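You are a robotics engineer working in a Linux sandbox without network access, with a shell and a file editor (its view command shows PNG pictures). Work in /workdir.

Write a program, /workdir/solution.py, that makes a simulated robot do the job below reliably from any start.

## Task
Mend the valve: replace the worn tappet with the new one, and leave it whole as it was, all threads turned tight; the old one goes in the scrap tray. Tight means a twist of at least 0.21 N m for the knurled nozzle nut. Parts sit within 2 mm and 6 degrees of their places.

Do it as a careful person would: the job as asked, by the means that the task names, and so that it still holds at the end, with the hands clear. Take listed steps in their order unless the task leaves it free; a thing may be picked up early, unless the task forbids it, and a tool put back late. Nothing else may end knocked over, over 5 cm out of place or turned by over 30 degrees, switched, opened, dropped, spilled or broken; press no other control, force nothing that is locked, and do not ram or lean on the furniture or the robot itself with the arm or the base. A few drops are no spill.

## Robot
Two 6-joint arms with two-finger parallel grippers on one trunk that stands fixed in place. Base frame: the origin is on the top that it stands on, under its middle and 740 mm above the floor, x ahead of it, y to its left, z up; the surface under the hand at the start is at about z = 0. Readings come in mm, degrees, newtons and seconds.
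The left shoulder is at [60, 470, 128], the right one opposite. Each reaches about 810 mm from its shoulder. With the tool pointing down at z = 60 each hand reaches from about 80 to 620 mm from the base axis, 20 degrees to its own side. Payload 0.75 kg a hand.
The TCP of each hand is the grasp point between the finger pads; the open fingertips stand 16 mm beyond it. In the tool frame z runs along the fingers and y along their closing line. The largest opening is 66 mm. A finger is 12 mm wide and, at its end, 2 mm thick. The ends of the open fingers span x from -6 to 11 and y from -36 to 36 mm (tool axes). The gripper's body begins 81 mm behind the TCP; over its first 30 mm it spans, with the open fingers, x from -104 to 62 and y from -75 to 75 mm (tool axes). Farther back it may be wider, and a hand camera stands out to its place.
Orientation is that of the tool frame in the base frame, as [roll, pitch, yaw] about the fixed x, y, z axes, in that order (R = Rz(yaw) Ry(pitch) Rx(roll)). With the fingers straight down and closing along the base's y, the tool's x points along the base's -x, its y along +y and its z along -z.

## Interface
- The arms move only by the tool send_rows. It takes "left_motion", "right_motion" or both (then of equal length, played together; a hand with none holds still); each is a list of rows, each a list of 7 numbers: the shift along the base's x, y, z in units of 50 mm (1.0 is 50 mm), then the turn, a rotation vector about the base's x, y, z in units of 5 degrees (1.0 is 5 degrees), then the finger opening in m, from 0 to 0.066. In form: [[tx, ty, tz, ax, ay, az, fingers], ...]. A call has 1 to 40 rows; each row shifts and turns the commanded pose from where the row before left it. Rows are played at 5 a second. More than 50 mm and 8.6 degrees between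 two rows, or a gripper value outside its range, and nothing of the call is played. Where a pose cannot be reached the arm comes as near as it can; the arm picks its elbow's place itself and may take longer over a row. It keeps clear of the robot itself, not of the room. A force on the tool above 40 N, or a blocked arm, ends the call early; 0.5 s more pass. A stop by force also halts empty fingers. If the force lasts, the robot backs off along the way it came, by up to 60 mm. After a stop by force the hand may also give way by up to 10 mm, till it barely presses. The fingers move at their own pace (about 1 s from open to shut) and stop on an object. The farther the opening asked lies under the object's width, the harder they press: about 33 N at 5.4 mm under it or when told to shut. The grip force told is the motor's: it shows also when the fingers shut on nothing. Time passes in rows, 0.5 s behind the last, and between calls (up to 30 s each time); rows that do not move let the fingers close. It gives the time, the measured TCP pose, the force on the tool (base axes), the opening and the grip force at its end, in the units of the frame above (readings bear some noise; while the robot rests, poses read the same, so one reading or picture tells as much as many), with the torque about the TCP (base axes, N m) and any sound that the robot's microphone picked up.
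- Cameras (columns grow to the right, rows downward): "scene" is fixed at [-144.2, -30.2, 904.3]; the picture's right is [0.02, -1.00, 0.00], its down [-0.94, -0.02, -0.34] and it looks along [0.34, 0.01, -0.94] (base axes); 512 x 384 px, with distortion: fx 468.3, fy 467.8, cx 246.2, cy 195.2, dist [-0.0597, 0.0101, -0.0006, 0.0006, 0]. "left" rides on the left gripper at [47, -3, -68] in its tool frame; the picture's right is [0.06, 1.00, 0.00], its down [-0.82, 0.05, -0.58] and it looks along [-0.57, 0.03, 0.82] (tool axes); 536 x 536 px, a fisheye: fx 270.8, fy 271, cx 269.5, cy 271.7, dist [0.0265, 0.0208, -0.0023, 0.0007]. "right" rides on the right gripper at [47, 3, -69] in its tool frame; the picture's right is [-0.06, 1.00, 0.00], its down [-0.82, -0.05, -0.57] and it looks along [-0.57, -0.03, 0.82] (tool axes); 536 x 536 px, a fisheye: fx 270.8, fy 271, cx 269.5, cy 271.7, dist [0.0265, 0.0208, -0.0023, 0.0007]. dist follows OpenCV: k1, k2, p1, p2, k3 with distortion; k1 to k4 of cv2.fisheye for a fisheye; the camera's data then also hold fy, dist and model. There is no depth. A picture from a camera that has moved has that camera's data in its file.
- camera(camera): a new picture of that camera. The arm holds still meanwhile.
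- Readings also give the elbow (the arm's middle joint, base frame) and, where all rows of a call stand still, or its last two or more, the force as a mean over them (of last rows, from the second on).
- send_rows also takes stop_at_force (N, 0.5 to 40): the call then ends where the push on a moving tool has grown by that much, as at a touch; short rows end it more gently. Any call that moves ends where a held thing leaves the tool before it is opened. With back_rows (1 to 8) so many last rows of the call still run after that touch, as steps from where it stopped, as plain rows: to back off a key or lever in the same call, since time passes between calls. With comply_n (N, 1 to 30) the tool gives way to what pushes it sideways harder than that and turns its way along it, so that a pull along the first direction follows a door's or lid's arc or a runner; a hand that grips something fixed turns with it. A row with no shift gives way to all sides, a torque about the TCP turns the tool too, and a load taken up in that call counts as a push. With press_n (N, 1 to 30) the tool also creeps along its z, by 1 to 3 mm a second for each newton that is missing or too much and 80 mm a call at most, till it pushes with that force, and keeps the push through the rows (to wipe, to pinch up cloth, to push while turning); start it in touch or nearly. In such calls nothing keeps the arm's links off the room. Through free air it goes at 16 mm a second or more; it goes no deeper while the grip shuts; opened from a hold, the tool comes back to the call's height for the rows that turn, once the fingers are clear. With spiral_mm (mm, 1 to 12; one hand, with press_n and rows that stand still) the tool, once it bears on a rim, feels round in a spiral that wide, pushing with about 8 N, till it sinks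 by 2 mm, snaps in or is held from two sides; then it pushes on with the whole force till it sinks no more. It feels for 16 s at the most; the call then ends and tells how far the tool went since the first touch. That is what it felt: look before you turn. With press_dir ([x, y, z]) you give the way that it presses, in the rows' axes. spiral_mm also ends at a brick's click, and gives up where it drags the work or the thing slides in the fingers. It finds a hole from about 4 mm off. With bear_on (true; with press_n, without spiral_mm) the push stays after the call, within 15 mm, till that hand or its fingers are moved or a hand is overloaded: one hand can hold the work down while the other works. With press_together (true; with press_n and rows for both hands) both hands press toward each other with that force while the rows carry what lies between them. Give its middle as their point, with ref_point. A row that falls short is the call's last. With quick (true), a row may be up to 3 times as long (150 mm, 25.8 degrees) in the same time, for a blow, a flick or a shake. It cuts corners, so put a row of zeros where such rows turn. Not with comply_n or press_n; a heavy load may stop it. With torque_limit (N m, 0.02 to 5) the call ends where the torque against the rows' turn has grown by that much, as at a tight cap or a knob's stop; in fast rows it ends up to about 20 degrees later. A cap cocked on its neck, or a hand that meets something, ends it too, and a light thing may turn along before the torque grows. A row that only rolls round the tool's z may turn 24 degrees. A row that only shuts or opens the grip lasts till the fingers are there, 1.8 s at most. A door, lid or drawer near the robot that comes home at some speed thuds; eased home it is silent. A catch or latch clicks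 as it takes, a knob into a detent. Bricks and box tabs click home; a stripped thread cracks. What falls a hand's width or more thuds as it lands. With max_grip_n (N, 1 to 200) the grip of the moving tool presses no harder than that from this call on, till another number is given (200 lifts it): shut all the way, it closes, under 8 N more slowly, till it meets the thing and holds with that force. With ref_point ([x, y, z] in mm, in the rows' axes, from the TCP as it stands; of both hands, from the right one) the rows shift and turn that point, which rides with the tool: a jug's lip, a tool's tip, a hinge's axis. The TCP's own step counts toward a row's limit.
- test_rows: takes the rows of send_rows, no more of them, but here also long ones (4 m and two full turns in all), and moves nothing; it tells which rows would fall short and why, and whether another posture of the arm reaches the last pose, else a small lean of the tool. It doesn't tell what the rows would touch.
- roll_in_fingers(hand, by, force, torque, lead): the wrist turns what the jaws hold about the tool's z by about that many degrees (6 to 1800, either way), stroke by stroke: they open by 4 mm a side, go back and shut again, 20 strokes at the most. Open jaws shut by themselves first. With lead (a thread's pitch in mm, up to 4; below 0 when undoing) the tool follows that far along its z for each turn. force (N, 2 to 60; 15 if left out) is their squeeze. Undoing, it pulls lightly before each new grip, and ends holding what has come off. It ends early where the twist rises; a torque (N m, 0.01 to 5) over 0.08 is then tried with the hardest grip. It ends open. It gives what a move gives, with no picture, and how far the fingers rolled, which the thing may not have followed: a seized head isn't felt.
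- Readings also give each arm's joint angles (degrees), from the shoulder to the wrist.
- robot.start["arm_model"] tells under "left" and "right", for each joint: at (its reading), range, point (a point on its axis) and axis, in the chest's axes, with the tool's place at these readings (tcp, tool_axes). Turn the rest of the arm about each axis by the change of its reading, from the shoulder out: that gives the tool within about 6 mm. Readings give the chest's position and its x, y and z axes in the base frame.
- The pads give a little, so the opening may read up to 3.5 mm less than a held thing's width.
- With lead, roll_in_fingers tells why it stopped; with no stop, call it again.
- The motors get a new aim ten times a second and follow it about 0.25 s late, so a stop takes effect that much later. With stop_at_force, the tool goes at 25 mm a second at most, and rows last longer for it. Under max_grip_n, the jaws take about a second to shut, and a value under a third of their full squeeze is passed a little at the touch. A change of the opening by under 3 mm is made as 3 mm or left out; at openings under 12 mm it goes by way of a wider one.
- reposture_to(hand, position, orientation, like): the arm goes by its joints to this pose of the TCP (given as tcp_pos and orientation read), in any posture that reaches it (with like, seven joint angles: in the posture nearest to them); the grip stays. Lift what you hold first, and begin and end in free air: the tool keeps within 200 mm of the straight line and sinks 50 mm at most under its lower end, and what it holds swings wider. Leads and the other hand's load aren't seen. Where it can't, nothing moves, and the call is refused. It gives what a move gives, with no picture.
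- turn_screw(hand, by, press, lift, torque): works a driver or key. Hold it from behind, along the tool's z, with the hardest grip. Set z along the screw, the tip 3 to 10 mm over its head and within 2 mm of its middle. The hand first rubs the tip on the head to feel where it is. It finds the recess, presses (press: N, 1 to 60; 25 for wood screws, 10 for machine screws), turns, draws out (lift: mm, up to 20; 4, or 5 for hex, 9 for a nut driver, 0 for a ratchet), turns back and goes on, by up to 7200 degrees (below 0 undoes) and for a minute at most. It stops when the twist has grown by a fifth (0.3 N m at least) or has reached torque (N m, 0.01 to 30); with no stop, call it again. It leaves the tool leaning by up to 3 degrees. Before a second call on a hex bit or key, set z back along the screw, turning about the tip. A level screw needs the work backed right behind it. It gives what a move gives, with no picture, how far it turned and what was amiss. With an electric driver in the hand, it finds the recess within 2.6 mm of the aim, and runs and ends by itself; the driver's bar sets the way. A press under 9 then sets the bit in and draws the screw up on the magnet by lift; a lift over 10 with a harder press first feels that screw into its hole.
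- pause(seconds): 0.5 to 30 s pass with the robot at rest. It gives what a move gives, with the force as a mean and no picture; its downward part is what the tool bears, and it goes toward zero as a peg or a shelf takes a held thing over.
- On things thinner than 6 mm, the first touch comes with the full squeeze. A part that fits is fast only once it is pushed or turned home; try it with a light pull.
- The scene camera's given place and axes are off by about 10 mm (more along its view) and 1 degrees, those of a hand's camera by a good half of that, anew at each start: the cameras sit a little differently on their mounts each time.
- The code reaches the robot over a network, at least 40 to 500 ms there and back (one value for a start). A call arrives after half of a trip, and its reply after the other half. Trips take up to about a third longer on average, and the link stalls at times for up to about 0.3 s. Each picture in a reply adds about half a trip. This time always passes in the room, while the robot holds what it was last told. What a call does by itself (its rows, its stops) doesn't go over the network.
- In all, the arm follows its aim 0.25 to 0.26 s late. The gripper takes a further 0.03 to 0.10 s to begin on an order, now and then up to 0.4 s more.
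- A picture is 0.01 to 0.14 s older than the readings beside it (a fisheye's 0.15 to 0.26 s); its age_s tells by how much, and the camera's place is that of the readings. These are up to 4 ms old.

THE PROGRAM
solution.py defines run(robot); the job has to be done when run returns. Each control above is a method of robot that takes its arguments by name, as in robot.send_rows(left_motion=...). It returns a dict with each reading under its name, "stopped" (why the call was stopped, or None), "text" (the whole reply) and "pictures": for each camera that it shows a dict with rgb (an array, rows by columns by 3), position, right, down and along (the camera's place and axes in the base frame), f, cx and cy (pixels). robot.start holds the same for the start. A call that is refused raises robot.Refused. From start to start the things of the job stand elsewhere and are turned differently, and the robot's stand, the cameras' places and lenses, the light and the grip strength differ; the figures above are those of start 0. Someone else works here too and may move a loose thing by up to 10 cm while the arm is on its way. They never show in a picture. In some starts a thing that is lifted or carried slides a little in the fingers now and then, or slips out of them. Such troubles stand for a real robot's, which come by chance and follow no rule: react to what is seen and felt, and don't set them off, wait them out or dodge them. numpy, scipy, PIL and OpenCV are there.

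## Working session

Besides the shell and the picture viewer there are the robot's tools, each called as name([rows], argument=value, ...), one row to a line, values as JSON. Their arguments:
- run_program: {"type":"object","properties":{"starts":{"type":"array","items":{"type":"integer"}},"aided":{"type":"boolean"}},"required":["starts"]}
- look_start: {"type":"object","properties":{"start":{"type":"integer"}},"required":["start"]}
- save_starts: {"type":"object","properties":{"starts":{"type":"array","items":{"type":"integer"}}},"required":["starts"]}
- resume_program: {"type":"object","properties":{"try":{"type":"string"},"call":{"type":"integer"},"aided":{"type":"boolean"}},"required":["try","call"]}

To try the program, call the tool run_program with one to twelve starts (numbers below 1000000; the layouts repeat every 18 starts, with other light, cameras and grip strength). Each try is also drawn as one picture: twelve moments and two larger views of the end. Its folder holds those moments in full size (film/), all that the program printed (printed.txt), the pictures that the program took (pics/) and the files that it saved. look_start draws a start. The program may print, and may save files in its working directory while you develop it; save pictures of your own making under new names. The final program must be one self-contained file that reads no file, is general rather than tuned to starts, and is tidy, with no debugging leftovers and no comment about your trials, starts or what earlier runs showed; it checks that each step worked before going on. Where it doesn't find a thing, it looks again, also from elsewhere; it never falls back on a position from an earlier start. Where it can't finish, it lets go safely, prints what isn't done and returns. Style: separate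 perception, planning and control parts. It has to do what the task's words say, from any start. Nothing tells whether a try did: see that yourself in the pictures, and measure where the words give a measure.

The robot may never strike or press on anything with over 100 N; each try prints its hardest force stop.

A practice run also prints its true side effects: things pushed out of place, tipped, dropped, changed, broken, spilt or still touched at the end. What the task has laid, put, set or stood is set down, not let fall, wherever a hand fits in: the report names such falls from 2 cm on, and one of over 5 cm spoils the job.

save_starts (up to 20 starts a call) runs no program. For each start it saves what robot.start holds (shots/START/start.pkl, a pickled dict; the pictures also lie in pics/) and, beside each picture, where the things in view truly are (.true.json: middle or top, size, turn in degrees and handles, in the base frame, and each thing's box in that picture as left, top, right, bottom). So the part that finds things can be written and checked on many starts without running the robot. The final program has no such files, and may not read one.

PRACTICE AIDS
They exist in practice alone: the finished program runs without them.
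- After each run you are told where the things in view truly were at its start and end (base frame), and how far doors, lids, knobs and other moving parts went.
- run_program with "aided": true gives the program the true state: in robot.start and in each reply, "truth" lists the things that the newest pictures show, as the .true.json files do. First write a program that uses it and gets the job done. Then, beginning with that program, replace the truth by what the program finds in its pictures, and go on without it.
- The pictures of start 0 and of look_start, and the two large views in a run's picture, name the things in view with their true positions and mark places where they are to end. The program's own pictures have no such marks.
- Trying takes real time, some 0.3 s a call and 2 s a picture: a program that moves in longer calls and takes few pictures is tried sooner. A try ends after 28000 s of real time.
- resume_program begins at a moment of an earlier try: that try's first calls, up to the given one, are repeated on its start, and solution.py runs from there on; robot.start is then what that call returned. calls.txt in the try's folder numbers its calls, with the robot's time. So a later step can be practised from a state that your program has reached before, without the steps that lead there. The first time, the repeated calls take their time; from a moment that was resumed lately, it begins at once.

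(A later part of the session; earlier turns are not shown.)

```bash
cd /workdir && cat src/b_perception.py src/c_finders.py
```

```text
# ====================================================================== Perception

LEAST_CONTRAST = {"blue": 0.08, "warm": 0.025, "plate": 0.025, "gold": 0.06, "brass": 0.15, "yellow": 0.1, "dark": 0.08}
# Pixels by which a colour's edge shows outside its place.
EDGE_BLEED = {"plate": -1.2, "yellow": 0.85, "gold": 0.7, "blue": 0.15}
# The nut's and the cap's outlines within their chamfers, as cylinders.
NUT_OUTLINE, CAP_OUTLINE = (16.4, 1.1, 28.5), (10.4, 2.0, 14.0)
BORE_BRIGHTNESS = 0.22  # of the table's; the valve's empty bore is darker
# Corners of a finger in the tool frame, y counted from its pad.
FINGER = np.array([[-2.2, 0, 16], [7.6, 0, 16], [-25.5, 6.4, -48.5], [7.6, 2, 16],
                   [18.8, 26.7, -40.5], [-19.8, 7.85, -62.5], [-19.8, 7.85, -68.5]])


def sample(image, uv):
    return map_coordinates(image, [uv[..., 1], uv[..., 0]], order=1, mode="nearest")


def camera_pose(data):
    """The camera's pose as the readings have it."""
    axes = np.transpose([data["right"], data["down"], data["along"]])
    return Pose(data["position"], Rotation.from_matrix(axes).as_matrix())


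def table_colour(rgb, expected=None):
    """The table's colour: the dominant hue in the picture's near half, or the one near the expected."""
    pixels = rgb[20:300:3, 60:480:3].reshape(-1, 3).astype(float)
    pixels = pixels[(pixels.sum(1) > 120) & (pixels.max(1) < 250)]
    hues = pixels / pixels.sum(1, keepdims=True)
    hue = np.median(hues, 0) if expected is None else expected / expected.sum()
    colour = expected
    for width in (0.025, 0.015, 0.01):
        near = np.linalg.norm(hues - hue, axis=1) < width
        if near.sum() > 200:
            hue, colour = hues[near].mean(0), pixels[near].mean(0)
    return np.median(pixels, 0) if colour is None else colour


class Picture:
    """A hand camera's picture, with its colours taken relative to the table's."""

    def __init__(self, data, gap, expected_table=None):
        self.data, self.gap = data, gap
        self.table = table_colour(data["rgb"], expected_table)
        smooth = cv2.GaussianBlur(data["rgb"].astype(np.float32), (0, 0), 0.7)
        r, g, b = cv2.split(smooth / self.table.astype(np.float32))
        self.channels = {
            "dark": -(r + g + b) / 3,
            "blue": b - r,
            "gold": r - b,
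            "yellow": (r + g) / 2 - b,
            "warm": (r - b) / (r + b + 0.2),  # free of shadows; steel and white read about 0.1
            "brass": (g - b) / (g + b + 0.2) * 2,
            "red": (r - g) / (r + g + 0.2),
        }
        self.channels["plate"] = self.channels["warm"]
        rows, columns = np.indices(r.shape)
        self.outside = np.hypot(columns - data["cx"], rows - data["cy"]) > 1.09 * data["f"]
        self.outside[:5] = self.outside[-5:] = self.outside[:, :5] = self.outside[:, -5:] = True
        self.blind = self.outside
        self.camera = None  # the camera's pose in the base frame, as far as it is known

    def project(self, points, camera):
        local = (points - camera.p) @ camera.R
        off_axis = np.maximum(np.hypot(local[..., 0], local[..., 1]), 1e-9)
        angle = np.arctan2(off_axis, local[..., 2])
        scale = angle * np.polyval([*self.data["dist"][3::-1], 1], np.minimum(angle, 1.3) ** 2) / off_axis
        focal = [self.data["f"], self.data["fy"]]
        return [self.data["cx"], self.data["cy"]] + focal * local[..., :2] * scale[..., None]

    def shows(self, uv, mask=None):
        mask = self.blind if mask is None else mask
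        index = np.clip(np.round(uv).astype(int), 0, np.array(mask.shape[::-1]) - 1)
        return ~mask[index[..., 1], index[..., 0]]

    def coloured(self, part, uv):
        """Which of these pixels have the part's colour."""
        values = [(low, sample(self.channels[channel], uv), high) for channel, low, high in part.colour]
        return np.all([(low < value) & (value < high) for low, value, high in values], axis=0)

    def blank_out(self, outlines):
        """Mark what lies within these closed outlines, in pixels, as not to be looked at."""
        mask = np.zeros(self.blind.shape, np.uint8)
        for outline in outlines:
            cv2.fillPoly(mask, [np.round(outline).astype(np.int32)], 1)
        self.blind = self.blind | (cv2.dilate(mask, np.ones((7, 7), np.uint8)) > 0)

    def blank_out_part(self, part, held, mount):
        self.blank_out([cv2.convexHull(self.project(held @ part.surface(), mount).astype(np.float32))])

    def blank_out_fingers(self, mount):
        outlines = []
        for side in (1, -1):
            c = (FINGER + [0, self.gap / 2, 0]) * [1, side, 1]
            corners = [c[6] + [0, 0, -30], c[2], c[0], c[1], c[3], c[4] + [8, 0, 0],
                       c[4] + [8, side * 40, 0], c[4] + [-10, side * 60, -50]]
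            outlines.append(np.concatenate([np.linspace(a, b, 8) for a, b in zip(corners, corners[1:])]))
        self.blank_out(self.project(outline, mount) for outline in outlines)


# ------------------------------------------------------------------ model edges

@dataclass
class Edges:
    """Points on a model's edges; the channel's value falls when crossing one outward."""
    points: np.ndarray
    tangents: np.ndarray
    outward: np.ndarray
    channels: np.ndarray

    def __add__(self, other):
        return Edges(*(np.concatenate(pair) for pair in zip(vars(self).values(), vars(other).values())))

    def __getitem__(self, keep):
        return Edges(*(field[keep] for field in vars(self).values()))


def joined(pieces):
    return sum(pieces[1:], pieces[0])


def line_edge(a, b, outward, count, channel, ends=(0.06, 0.94)):
    a, b = np.array(a, float), np.array(b, float)
    points = a + np.linspace(*ends, count)[:, None] * (b - a)
    return Edges(points, np.tile(unit(b - a), (count, 1)), np.tile(np.array(outward, float), (count, 1)),
                 np.full(count, channel))


def arc_edge(radius, z, angles, count, channel, axial=0):
    a = np.linspace(*angles, count)
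    return Edges(radius * heading(a) + z * UP, heading(a + 90), heading(a) + axial * UP, np.full(count, channel))


def cylinder_edges(section, eye, channel, spacing=2.1):
    """The outline of a cylinder about the z axis, as the eye sees it."""
    radius, low, high = section
    facing = azimuth_of(eye)
    half = np.degrees(np.arccos(min(radius / np.hypot(*eye[:2]), 1)))
    near, far = (facing - 0.9 * half, facing + 0.9 * half), (facing + half, facing + 360 - half)
    pieces = []
    for z, end in ((low, -1), (high, 1)):
        angles = far if end * (eye[2] - z) > 0 else near
        count = int(np.radians(angles[1] - angles[0]) * radius / spacing)
        pieces.append(arc_edge(radius, z, angles, count, channel, end))
    for out in heading(facing + np.array([half, -half])) if half > 0 else ():
        pieces.append(line_edge(radius * out + low * UP, radius * out + high * UP, out,
                                int(0.7 * (high - low) / spacing), channel, (0.15, 0.85)))
    return joined(pieces)


def hidden(points, eye, boxes=(), cylinders=()):
    """Which points lie behind one of the boxes or cylinders about the z axis."""
    ray = eye - points
    ray = np.where(np.abs(ray) < 1e-6, 1e-6, ray)
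    spans = [np.sort([(low - points) / ray, (high - points) / ray], axis=0) for low, high in np.array(boxes)]
    for radius, low, high in cylinders:
        a, b = (ray[:, :2] ** 2).sum(1), (points * ray)[:, :2].sum(1)
        root = np.sqrt(np.maximum(b * b - a * ((points[:, :2] ** 2).sum(1) - radius ** 2), 0))
        level = np.sort([(low - points[:, 2]) / ray[:, 2], (high - points[:, 2]) / ray[:, 2]], axis=0)
        spans.append(np.stack([[(-b - root) / a, (-b + root) / a], level], -1))
    result = np.zeros(len(points), bool)
    for enter, leave in spans:
        result |= (enter.max(1) < leave.min(1)) & (leave.min(1) > 0) & (enter.max(1) < 1)
    return result


def finger_edges(picture, eye):
    pieces = []
    for side in (1, -1):
        c = (FINGER + [0, picture.gap / 2, 0]) * [1, side, 1]
        pieces += [line_edge(c[0], c[1], [0, -side, 0.3], 4, "dark", (0.2, 0.8)),
                   line_edge(c[2], c[0], [-0.3, -side, 0], 16, "dark", (0.08, 0.97)),
                   line_edge(c[3], c[4], [1, 0, 1], 12, "dark", (0.05, 0.7)),
                   line_edge(c[5], c[6], [-0.3, -side, 0], 4, "dark", (0, 1))]
    return joined(pieces)


def fixture_edges(eye, nut_on):
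    """Edges of the plate, its label, the jaws, the valve body and, if it is screwed home, the nut."""
    plate_x, plate_y, foot_y, top = 42.5, 65.8, 64.5, 10.2
    label_x, label_y = {1: -28.0, -1: -38.7}, 34.2
    body, body_z, jaw_y, jaw_z = 17.8, 80.4, 19.5, 48.5
    pieces = []
    for s in (1, -1):
        beside = s * eye[0] > plate_x
        x, y, z = (plate_x, foot_y, 0) if beside else (plate_x, plate_y, top)
        pieces.append(line_edge([s * x, -y, z], [s * x, y, z], [s, 0, -3 * beside], 20, "plate"))
        beside = s * eye[1] > plate_y
        x, y, z = (plate_x, foot_y, 0) if beside else (plate_x, plate_y, top)
        pieces.append(line_edge([-x, s * y, z], [x, s * y, z], [0, s, -3 * beside], 14, "plate"))
        pieces.append(line_edge([label_x[s], -label_y, top], [label_x[s], label_y, top], [s, 0, 0], 12, "yellow"))
        pieces.append(line_edge([label_x[1], s * label_y, top], [label_x[-1], s * label_y, top], [0, s, 0], 3,
                                "yellow", (0.25, 0.75)))
        if s * eye[0] < body:
            pieces.append(line_edge([s * body, -body, body_z], [s * body, body, body_z], [s, 0, 0], 8, "dark"))
        if s * eye[1] < body:
            pieces.append(line_edge([-body, s * body, body_z], [body, s * body, body_z], [0, s, 0], 8, "dark"))
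        if s * eye[1] > jaw_y + 5:
            pieces.append(line_edge([-14, s * jaw_y, jaw_z], [14, s * jaw_y, jaw_z], [0, s, 0], 6, "dark"))
        for t in (1, -1):
            if (s * eye[0] > body) != (t * eye[1] > body):
                pieces.append(line_edge([s * body, t * body, 50], [s * body, t * body, body_z], [s, t, 0], 5, "dark"))
    if nut_on:
        pieces.append(cylinder_edges(np.add(NUT_OUTLINE, (0, NUT.seat, NUT.seat)), eye, "blue"))
    edges = joined(pieces)
    toward_eye = edges.points + 3 * unit(eye - edges.points) + 1.5 * unit(edges.outward)
    stack = [(NUT.radius, NUT.seat, 112), (6, 112, 124)] if nut_on else [(12, 81, SKIRT_TOP), (6, SKIRT_TOP, 122)]
    return edges[~hidden(toward_eye, eye, FIXTURE_BOXES, stack)]


def part_edges(part, eye):
    """The edges by which a part is known. The new tappet's sides mirror the table, so only its collar's top counts."""
    sections = part.sections
    if part is NEW:
        edges, sections = arc_edge(part.radius, part.widest[2], (0, 350), 36, part.channel), sections[2:]
    elif part is WORN:
        edges = joined([cylinder_edges(section, eye, part.channel, 1.5) for section in sections[:2]])
    elif part is CAP:
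        edges = cylinder_edges(CAP_OUTLINE, eye, "gold", 1.3)
    else:
        edges = cylinder_edges(NUT_OUTLINE, eye, part.channel, 1.5)
    just_outside = edges.points + 1.2 * unit(edges.outward)
    edges = edges[~hidden(eye + 2 * (just_outside - eye), eye, (), sections[part in (NUT, CAP):])]

    def near_arc(radius, z, half, count, channel, inward):
        arc = arc_edge(radius, z, azimuth_of(eye) + np.array([-half, half]), count, channel)
        arc.outward[:] = UP - arc.outward if inward else arc.outward
        return arc

    if part is CAP and eye[2] > part.length:  # where the brass meets the steel tip, and the shoulder's rim
        edges += near_arc(5.25, 21.0, 65, 12, "brass", True) + near_arc(part.radius, 13.2, 65, 10, "gold", False)
    if part is NUT and eye[2] > part.length:  # the hole in its top
        edges += near_arc(6.2, 28.3, 75, 16, part.channel, True)
    return edges


# ------------------------------------------------------------------ fitting

@dataclass
class Fit:
    change: np.ndarray      # from the guess to what was found
    covariance: np.ndarray
    matched: int            # edge points found where the model has them
    support: float          # their share of those that should show

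    @property
    def sound(self):
        return self.matched > 60 and self.support > 0.55


def image_edges(picture, camera, edges):
    """Where the edges fall in the picture, and their outward normals there."""
    uv = picture.project(edges.points, camera)
    along = unit(picture.project(edges.points + 0.05 * edges.tangents, camera) - uv + 1e-12)
    normals = np.stack([-along[:, 1], along[:, 0]], -1)
    out = picture.project(edges.points + 0.05 * edges.outward, camera) - uv
    return uv, normals * np.sign((out * normals).sum(1))[:, None]


def strongest_fall(image, uv, normals, reach):
    """Along each normal, the offset of the image's strongest fall within reach, and its size."""
    offsets = span(reach + 2, 0.5)
    across = np.stack([-normals[:, 1], normals[:, 0]], -1)[:, None]
    line = uv[:, None] + offsets[None, :, None] * normals[:, None]
    profile = sum(sample(image, line + k * across) for k in (-1, 0, 1)) / 3
    fall, offsets = profile[:, :-4] - profile[:, 4:], offsets[2:-2]
    weight = np.exp(-0.5 * (offsets / reach) ** 2) * (np.abs(offsets) <= reach)
    k, i = np.arange(len(uv)), np.clip(np.argmax(fall * weight, 1), 2, len(offsets) - 3)
    for _ in range(2):
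        i = np.clip(i - 1 + np.argmax([fall[k, i - 1], fall[k, i], fall[k, i + 1]], 0), 2, len(offsets) - 3)
    a, b, c = fall[k, i - 2], fall[k, i], fall[k, i + 2]
    peak = offsets[i] + np.clip(0.5 * (a - c) / np.minimum(a - 2 * b + c, -1e-9), -1, 1)
    return peak, np.where((b >= a) & (b >= c), b, 0)


def best_shift(picture, camera, edges, shifts, width=2.5):
    """The shift of the model at which its edges show best, and how well (0 to 1)."""
    _, normals = image_edges(picture, camera, edges)
    uv = picture.project(edges.points + shifts[:, None], camera)
    score = np.zeros(uv.shape[:2])
    for name in set(edges.channels):
        mine, image = edges.channels == name, picture.channels[name]
        step = width * normals[mine]
        fall = sample(image, uv[:, mine] - step) - sample(image, uv[:, mine] + step)
        score[:, mine] = np.clip(fall / (3 * LEAST_CONTRAST[name]), -0.3, 1)
    total = (score * picture.shows(uv)).sum(1) / max(len(normals), 1)
    return shifts[total.argmax()], total.max()


def match_edges(picture, camera, edges, reach):
    """The model points that were found, the places where they were, the normals, and how many should show."""
    uv, normals = image_edges(picture, camera, edges)
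    shown = picture.shows(uv)
    found = np.zeros(len(uv), bool)
    for name in set(edges.channels):
        mine = edges.channels == name
        offset, fall = strongest_fall(picture.channels[name], uv[mine], normals[mine], reach)
        uv[mine] += (offset - EDGE_BLEED.get(name, 0))[:, None] * normals[mine]
        found[mine] = fall > LEAST_CONTRAST[name]
    found &= shown
    return edges.points[found], uv[found], normals[found], shown.sum()


def fit_edges(pictures, cameras, model, spread, start=np.zeros(6), reaches=(6, 4, 3, 2, 2)):
    """Fit six numbers, of which cameras(change) gives each camera's pose in the model's frame."""
    change, prior = np.array(start, float), np.diag(1 / np.square(spread))

    def misses(change):
        return np.concatenate([((picture.project(points, camera) - uv) * normals).sum(1) for
                               picture, camera, (points, uv, normals, _) in zip(pictures, cameras(change), matches)])

    for reach in reaches:
        matches = [match_edges(picture, camera, model(picture, camera.p), reach)
                   for picture, camera in zip(pictures, cameras(change))]
        scale = max(0.4, reach / 4)
        for _ in range(3):
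            miss = misses(change)
            slope = np.stack([(misses(change + 0.01 * step) - miss) / 0.01 for step in np.eye(6)], 1)
            weighted = slope.T / (4 * (scale ** 2 + miss ** 2))
            information = weighted @ slope + prior
            change -= np.linalg.solve(information, weighted @ miss + prior @ change)
    matched = int((np.abs(misses(change)) < 1).sum())
    return Fit(change, np.linalg.inv(information), matched, matched / max(sum(m[3] for m in matches), 1))


def fit_mount(pictures, nominal):
    """The camera's true pose on the hand, from the fingers' edges at different openings."""
    shift, _ = best_shift(pictures[0], nominal, finger_edges(pictures[0], None)[::2],
                          grid(span(14, 1), span(12, 1), span(14, 2)))
    fit = fit_edges(pictures, lambda change: [nominal.nudged(change)] * len(pictures), finger_edges,
                    (5, 5, 5, 0.5, 0.5, 0.5), np.r_[-shift, 0, 0, 0])
    return nominal.nudged(fit.change) if fit.support > 0.6 else None


def fit_tool(picture, tool, mount, fixture, nut_on, doubt):
    """The tool's true pose near a guess that is good to about doubt, from the look of the fixture."""
    def cameras(change):
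        return [fixture.inverse() @ tool.nudged(change) @ mount]

    camera, = cameras(np.zeros(6))
    shift, _ = best_shift(picture, camera, fixture_edges(camera.p, nut_on),
                          grid(span(doubt, 1.5), span(doubt, 1.5), [0]))
    return fit_edges([picture], cameras, lambda _, eye: fixture_edges(eye, nut_on), (20, 20, 8, 3, 3, 4),
                     np.r_[-fixture.R @ shift, 0, 0, 0], (8, 6, 4, 3, 2, 2) if doubt > 6 else (4, 3, 2, 2))


def fit_part(part, guess, pictures, cameras, spread, search=None):
    """A part's pose near a guess, and the fit. It is first sought in the last picture at the search shifts."""
    middle = Pose(part.middle)

    def moved(change):
        return (guess @ middle).nudged(change) @ middle.inverse()

    start = np.zeros(6)
    if search is not None:
        camera = guess.inverse() @ cameras[-1]
        start[:3] = guess.R @ best_shift(pictures[-1], camera, part_edges(part, camera.p), search @ guess.R)[0]
    fit = fit_edges(pictures, lambda change: [moved(change).inverse() @ camera for camera in cameras],
                    lambda _, eye: part_edges(part, eye), spread, start, (5, 3, 2, 2))
    return moved(fit.change), fit


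# ------------------------------------------------------------------ finding things

class TopView:
    """A picture redrawn as the map of a level plane."""

    def __init__(self, picture, z, centre=(160, 0), reach=(220, 420), step=2.0):
        self.picture, self.step = picture, step
        xs, ys = (middle + span(half, step) for middle, half in zip(centre, reach))
        self.points = grid(xs, ys, [z]).reshape(len(xs), len(ys), 3)
        self.uv = picture.project(self.points, picture.camera)
        self.shown = picture.shows(self.uv)

    def __getitem__(self, channel):
        return sample(self.picture.channels[channel], self.uv)

    def disc(self, radius):
        size = 2 * int(round(radius / self.step)) + 1
        return cv2.getStructuringElement(cv2.MORPH_ELLIPSE, (size, size))

    def blobs(self, mask, radius, gaps=0):
        """The mask's patches that hold a disc of this radius, as points, the largest first."""
        mask = cv2.morphologyEx((mask & self.shown).astype(np.uint8), cv2.MORPH_CLOSE, self.disc(gaps))
        count, labels = cv2.connectedComponents(cv2.morphologyEx(mask, cv2.MORPH_OPEN, self.disc(radius)))
        return sorted((self.points[labels == k] for k in range(1, count)), key=len, reverse=True)

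    def bare(self):
        """Where the bare table shows."""
        return self.shown & (np.abs(self["warm"]) < 0.045) & (self["red"] < 0.05) & (self["dark"] < -0.3)

    def coloured(self, part):
        return self.shown & self.picture.coloured(part, self.uv)

    def pale(self):
        """Where paper, white plastic or bright steel shows."""
        return self.shown & (self["warm"] > 0.06) & (self["red"] < 0.2) & (self["dark"] < -0.5)


def find_fixture(picture, tool, mount):
    """The tool's pose in the fixture's frame, and the fit; sought under every blue thing of the nut's size."""
    picture.camera = tool @ mount
    view = TopView(picture, NUT.seat + NUT.length)
    guesses = []
    for blob in view.blobs(view["blue"] > 0.3, 8, 8)[:8]:
        for yaw in range(0, 360, 8):
            fixture = Pose(blob.mean(0) * [1, 1, 0], turn(yaw * UP))
            camera = fixture.inverse() @ picture.camera
            shift, score = best_shift(picture, camera, fixture_edges(camera.p, True)[::2],
                                      grid(span(18, 3), span(18, 3), [0]), 3.5)
            guesses.append((score, fixture @ Pose(shift)))
    guesses.sort(key=lambda guess: -guess[0])
    fixtures = [fixture @ Pose(R=turn(half * UP)) for _, fixture in guesses[:4] for half in (0, 180)]
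    fits = [(fixture, fit_tool(picture, tool, mount, fixture, True, 9)) for fixture in fixtures]
    fits = [(fixture.inverse() @ tool.nudged(fit.change), fit) for fixture, fit in fits if fit.sound]
    return max(fits, key=lambda found: found[1].matched, default=None)


def find_box(pictures, half, height, coloured):
    """The standing box of this size and colour, from the picture that shows it best."""
    boxes = []
    for picture in pictures:
        view = TopView(picture, height)
        boxes += [Box.around(blob, height) for blob in view.blobs(coloured(view), 10, 8)]
    box = min(boxes, key=lambda box: np.abs(box.half[:2] - half).sum(), default=None)
    return box if box and np.abs(box.half[:2] - half).max() < 7 else None


def find_tray(pictures):
    return find_box(pictures, TRAY_HALF, TRAY_RIM, lambda view: view["red"] > 0.25)


def find_block(pictures):
    """The white block that spare tappets come in."""
    return find_box(pictures, BLOCK_HALF, BLOCK_TOP, TopView.pale)


def find_leaflet(pictures):
    """The standing leaflet, from the line where its paper meets the table."""
    feet = []
    for picture in pictures:
        view = TopView(picture, 0, (330, 0), (220, 420))
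        paper = cv2.morphologyEx(view.pale().astype(np.uint8), cv2.MORPH_OPEN, view.disc(6)) > 0
        bare = view.bare()
        feet.append(view.points[4:-6][bare[:-10] & paper[4:-6] & ~paper[3:-7] & paper[10:]])
    feet = np.concatenate(feet)
    best = feet[:0]
    for yaw in span(30, 1):
        depth = feet @ heading(yaw)
        for line in np.arange(110, 500, 2):
            near = np.abs(depth - line) < 4
            if near.sum() > len(best):
                best, facing = feet[near], yaw
    if len(best) < 90:
        return None
    foot = Pose(best.mean(0), turn(facing * UP) @ turn([0, LEAFLET_LEAN, 0]))
    return Box(foot @ Pose((20, 0, LEAFLET_HALF[2])), np.array(LEAFLET_HALF))


def likely_places(part, picture, centre, reach):
    """Where the part may stand: spots of its colour and size amid bare table, the clearest first."""
    radius, _, top = part.widest
    view = TopView(picture, top, centre[:2], reach, 1.0)
    disc = view.disc(0.8 * radius).astype(np.float32)
    inside = cv2.filter2D(view.coloured(part).astype(np.float32), -1, disc / disc.sum())
    ring = np.round((1.25 * radius + 2) * heading(np.arange(0, 360, 15))[:, :2]).astype(int)
    bare = view.bare()
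    around = np.mean([np.roll(bare, shift, (0, 1)) for shift in ring], axis=0)
    score = cv2.GaussianBlur(inside * around * (inside > 0.45), (0, 0), 1.5)
    peaks = (score > 0.27) & (score == maximum_filter(score, int(2 * radius)))
    return view.points[peaks][np.argsort(-score[peaks])] * [1, 1, 0]


def colour_share(part, pose, picture, camera):
    """How much of the top of the part's widest section has its colour, where it shows."""
    radius, _, top = part.widest
    ring = np.concatenate([share * radius * heading(np.arange(0, 360, 15)) for share in (0.65, 0.8)])
    uv = picture.project(pose @ (ring + top * UP), camera)
    shown = uv[picture.shows(uv)]
    return picture.coloured(part, shown).sum() / max(len(shown), 12)


def shows_part(part, pose, fit, picture, camera, support=0.4):
    """Whether the picture bears out a fit."""
    return fit.matched >= 10 and fit.support > support and colour_share(part, pose, picture, camera) > 0.5


def find_upright(part, picture, guess, expected=False):
    """The pose of the part if it stands upright near the guessed place, else None."""
    pose, fit = fit_part(part, Pose(guess), [picture], [picture.camera], (6, 6, 0.7, 0.3, 0.3, 0.1),
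                         grid(span(4, 1), span(4, 1), [0]))
    easily_mistaken = part is NEW and not (expected and np.linalg.norm(pose.p - guess) < 4)
    return pose if shows_part(part, pose, fit, picture, picture.camera, 0.7 if easily_mistaken else 0.4) else None


def find_in_hand(part, picture, mount, grasped):
    """The pose of a held part in the tool frame: as it was grasped, unless it has clearly slid or swung."""
    best, best_fit = fit_part(part, grasped, [picture], [mount], (2, 0.4, 0.8, 0.4, 1.5, 0.1),
                              grid(span(4, 1), [0], [0]))
    if best_fit.support < 0.8 and part is not NEW:
        needed = 1.25 * best_fit.matched + 4
        for swung in span(24, 12):
            guess = Pose(R=turn([0, swung, 0])) @ grasped
            pose, fit = fit_part(part, guess, [picture], [mount], (6, 0.4, 10, 0.4, 6, 0.1),
                                 grid(span(8, 1), [0], np.arange(-2, 18, 1.5)))
            if fit.matched > needed and shows_part(part, pose, fit, picture, mount, 0.6):
                best, best_fit, needed = pose, fit, fit.matched
    return best if shows_part(part, best, best_fit, picture, mount) else None


def find_on_valve(part, picture, seat):
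    """The pose of the part if it is on the valve, else None. The new tappet is known by the bore that it hides."""
    if part is NEW:
        bore = (seat * [1, 1, 0] + NECK_TOP * UP) + grid(span(1.5, 0.5), span(1.5, 0.5), [0])
        brightness = -sample(picture.channels["dark"], picture.project(bore, picture.camera))
        return Pose(seat) if np.median(brightness) > BORE_BRIGHTNESS else None
    pose, fit = fit_part(part, Pose(seat), [picture], [picture.camera], (0.3, 0.3, 20, 0.5, 0.5, 0.1),
                         grid([0], [0], np.arange(-2, 26)))
    return pose if shows_part(part, pose, fit, picture, picture.camera) else None


def shows_bare(picture, place, radius):
    """Whether the picture shows nothing but table, where it shows anything, within a square about this place."""
    view = TopView(picture, place[2], place[:2], (radius, radius), 2.0)
    return view.bare().sum() > 0.95 * view.shown.sum() + 1


def shows_in_tray(part, picture, tray):
    """Whether a patch of the part's colour shows within the tray."""
    view = TopView(picture, TRAY_FLOOR + 4, tray.pose.p[:2], (80, 80), 1.0)
    inside = np.all(np.abs(tray.pose.inverse() @ view.points)[..., :2] < np.subtract(TRAY_HALF, 2), axis=-1)
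    return sum(map(len, view.blobs(inside & view.coloured(part), 2, 1))) > 80
```

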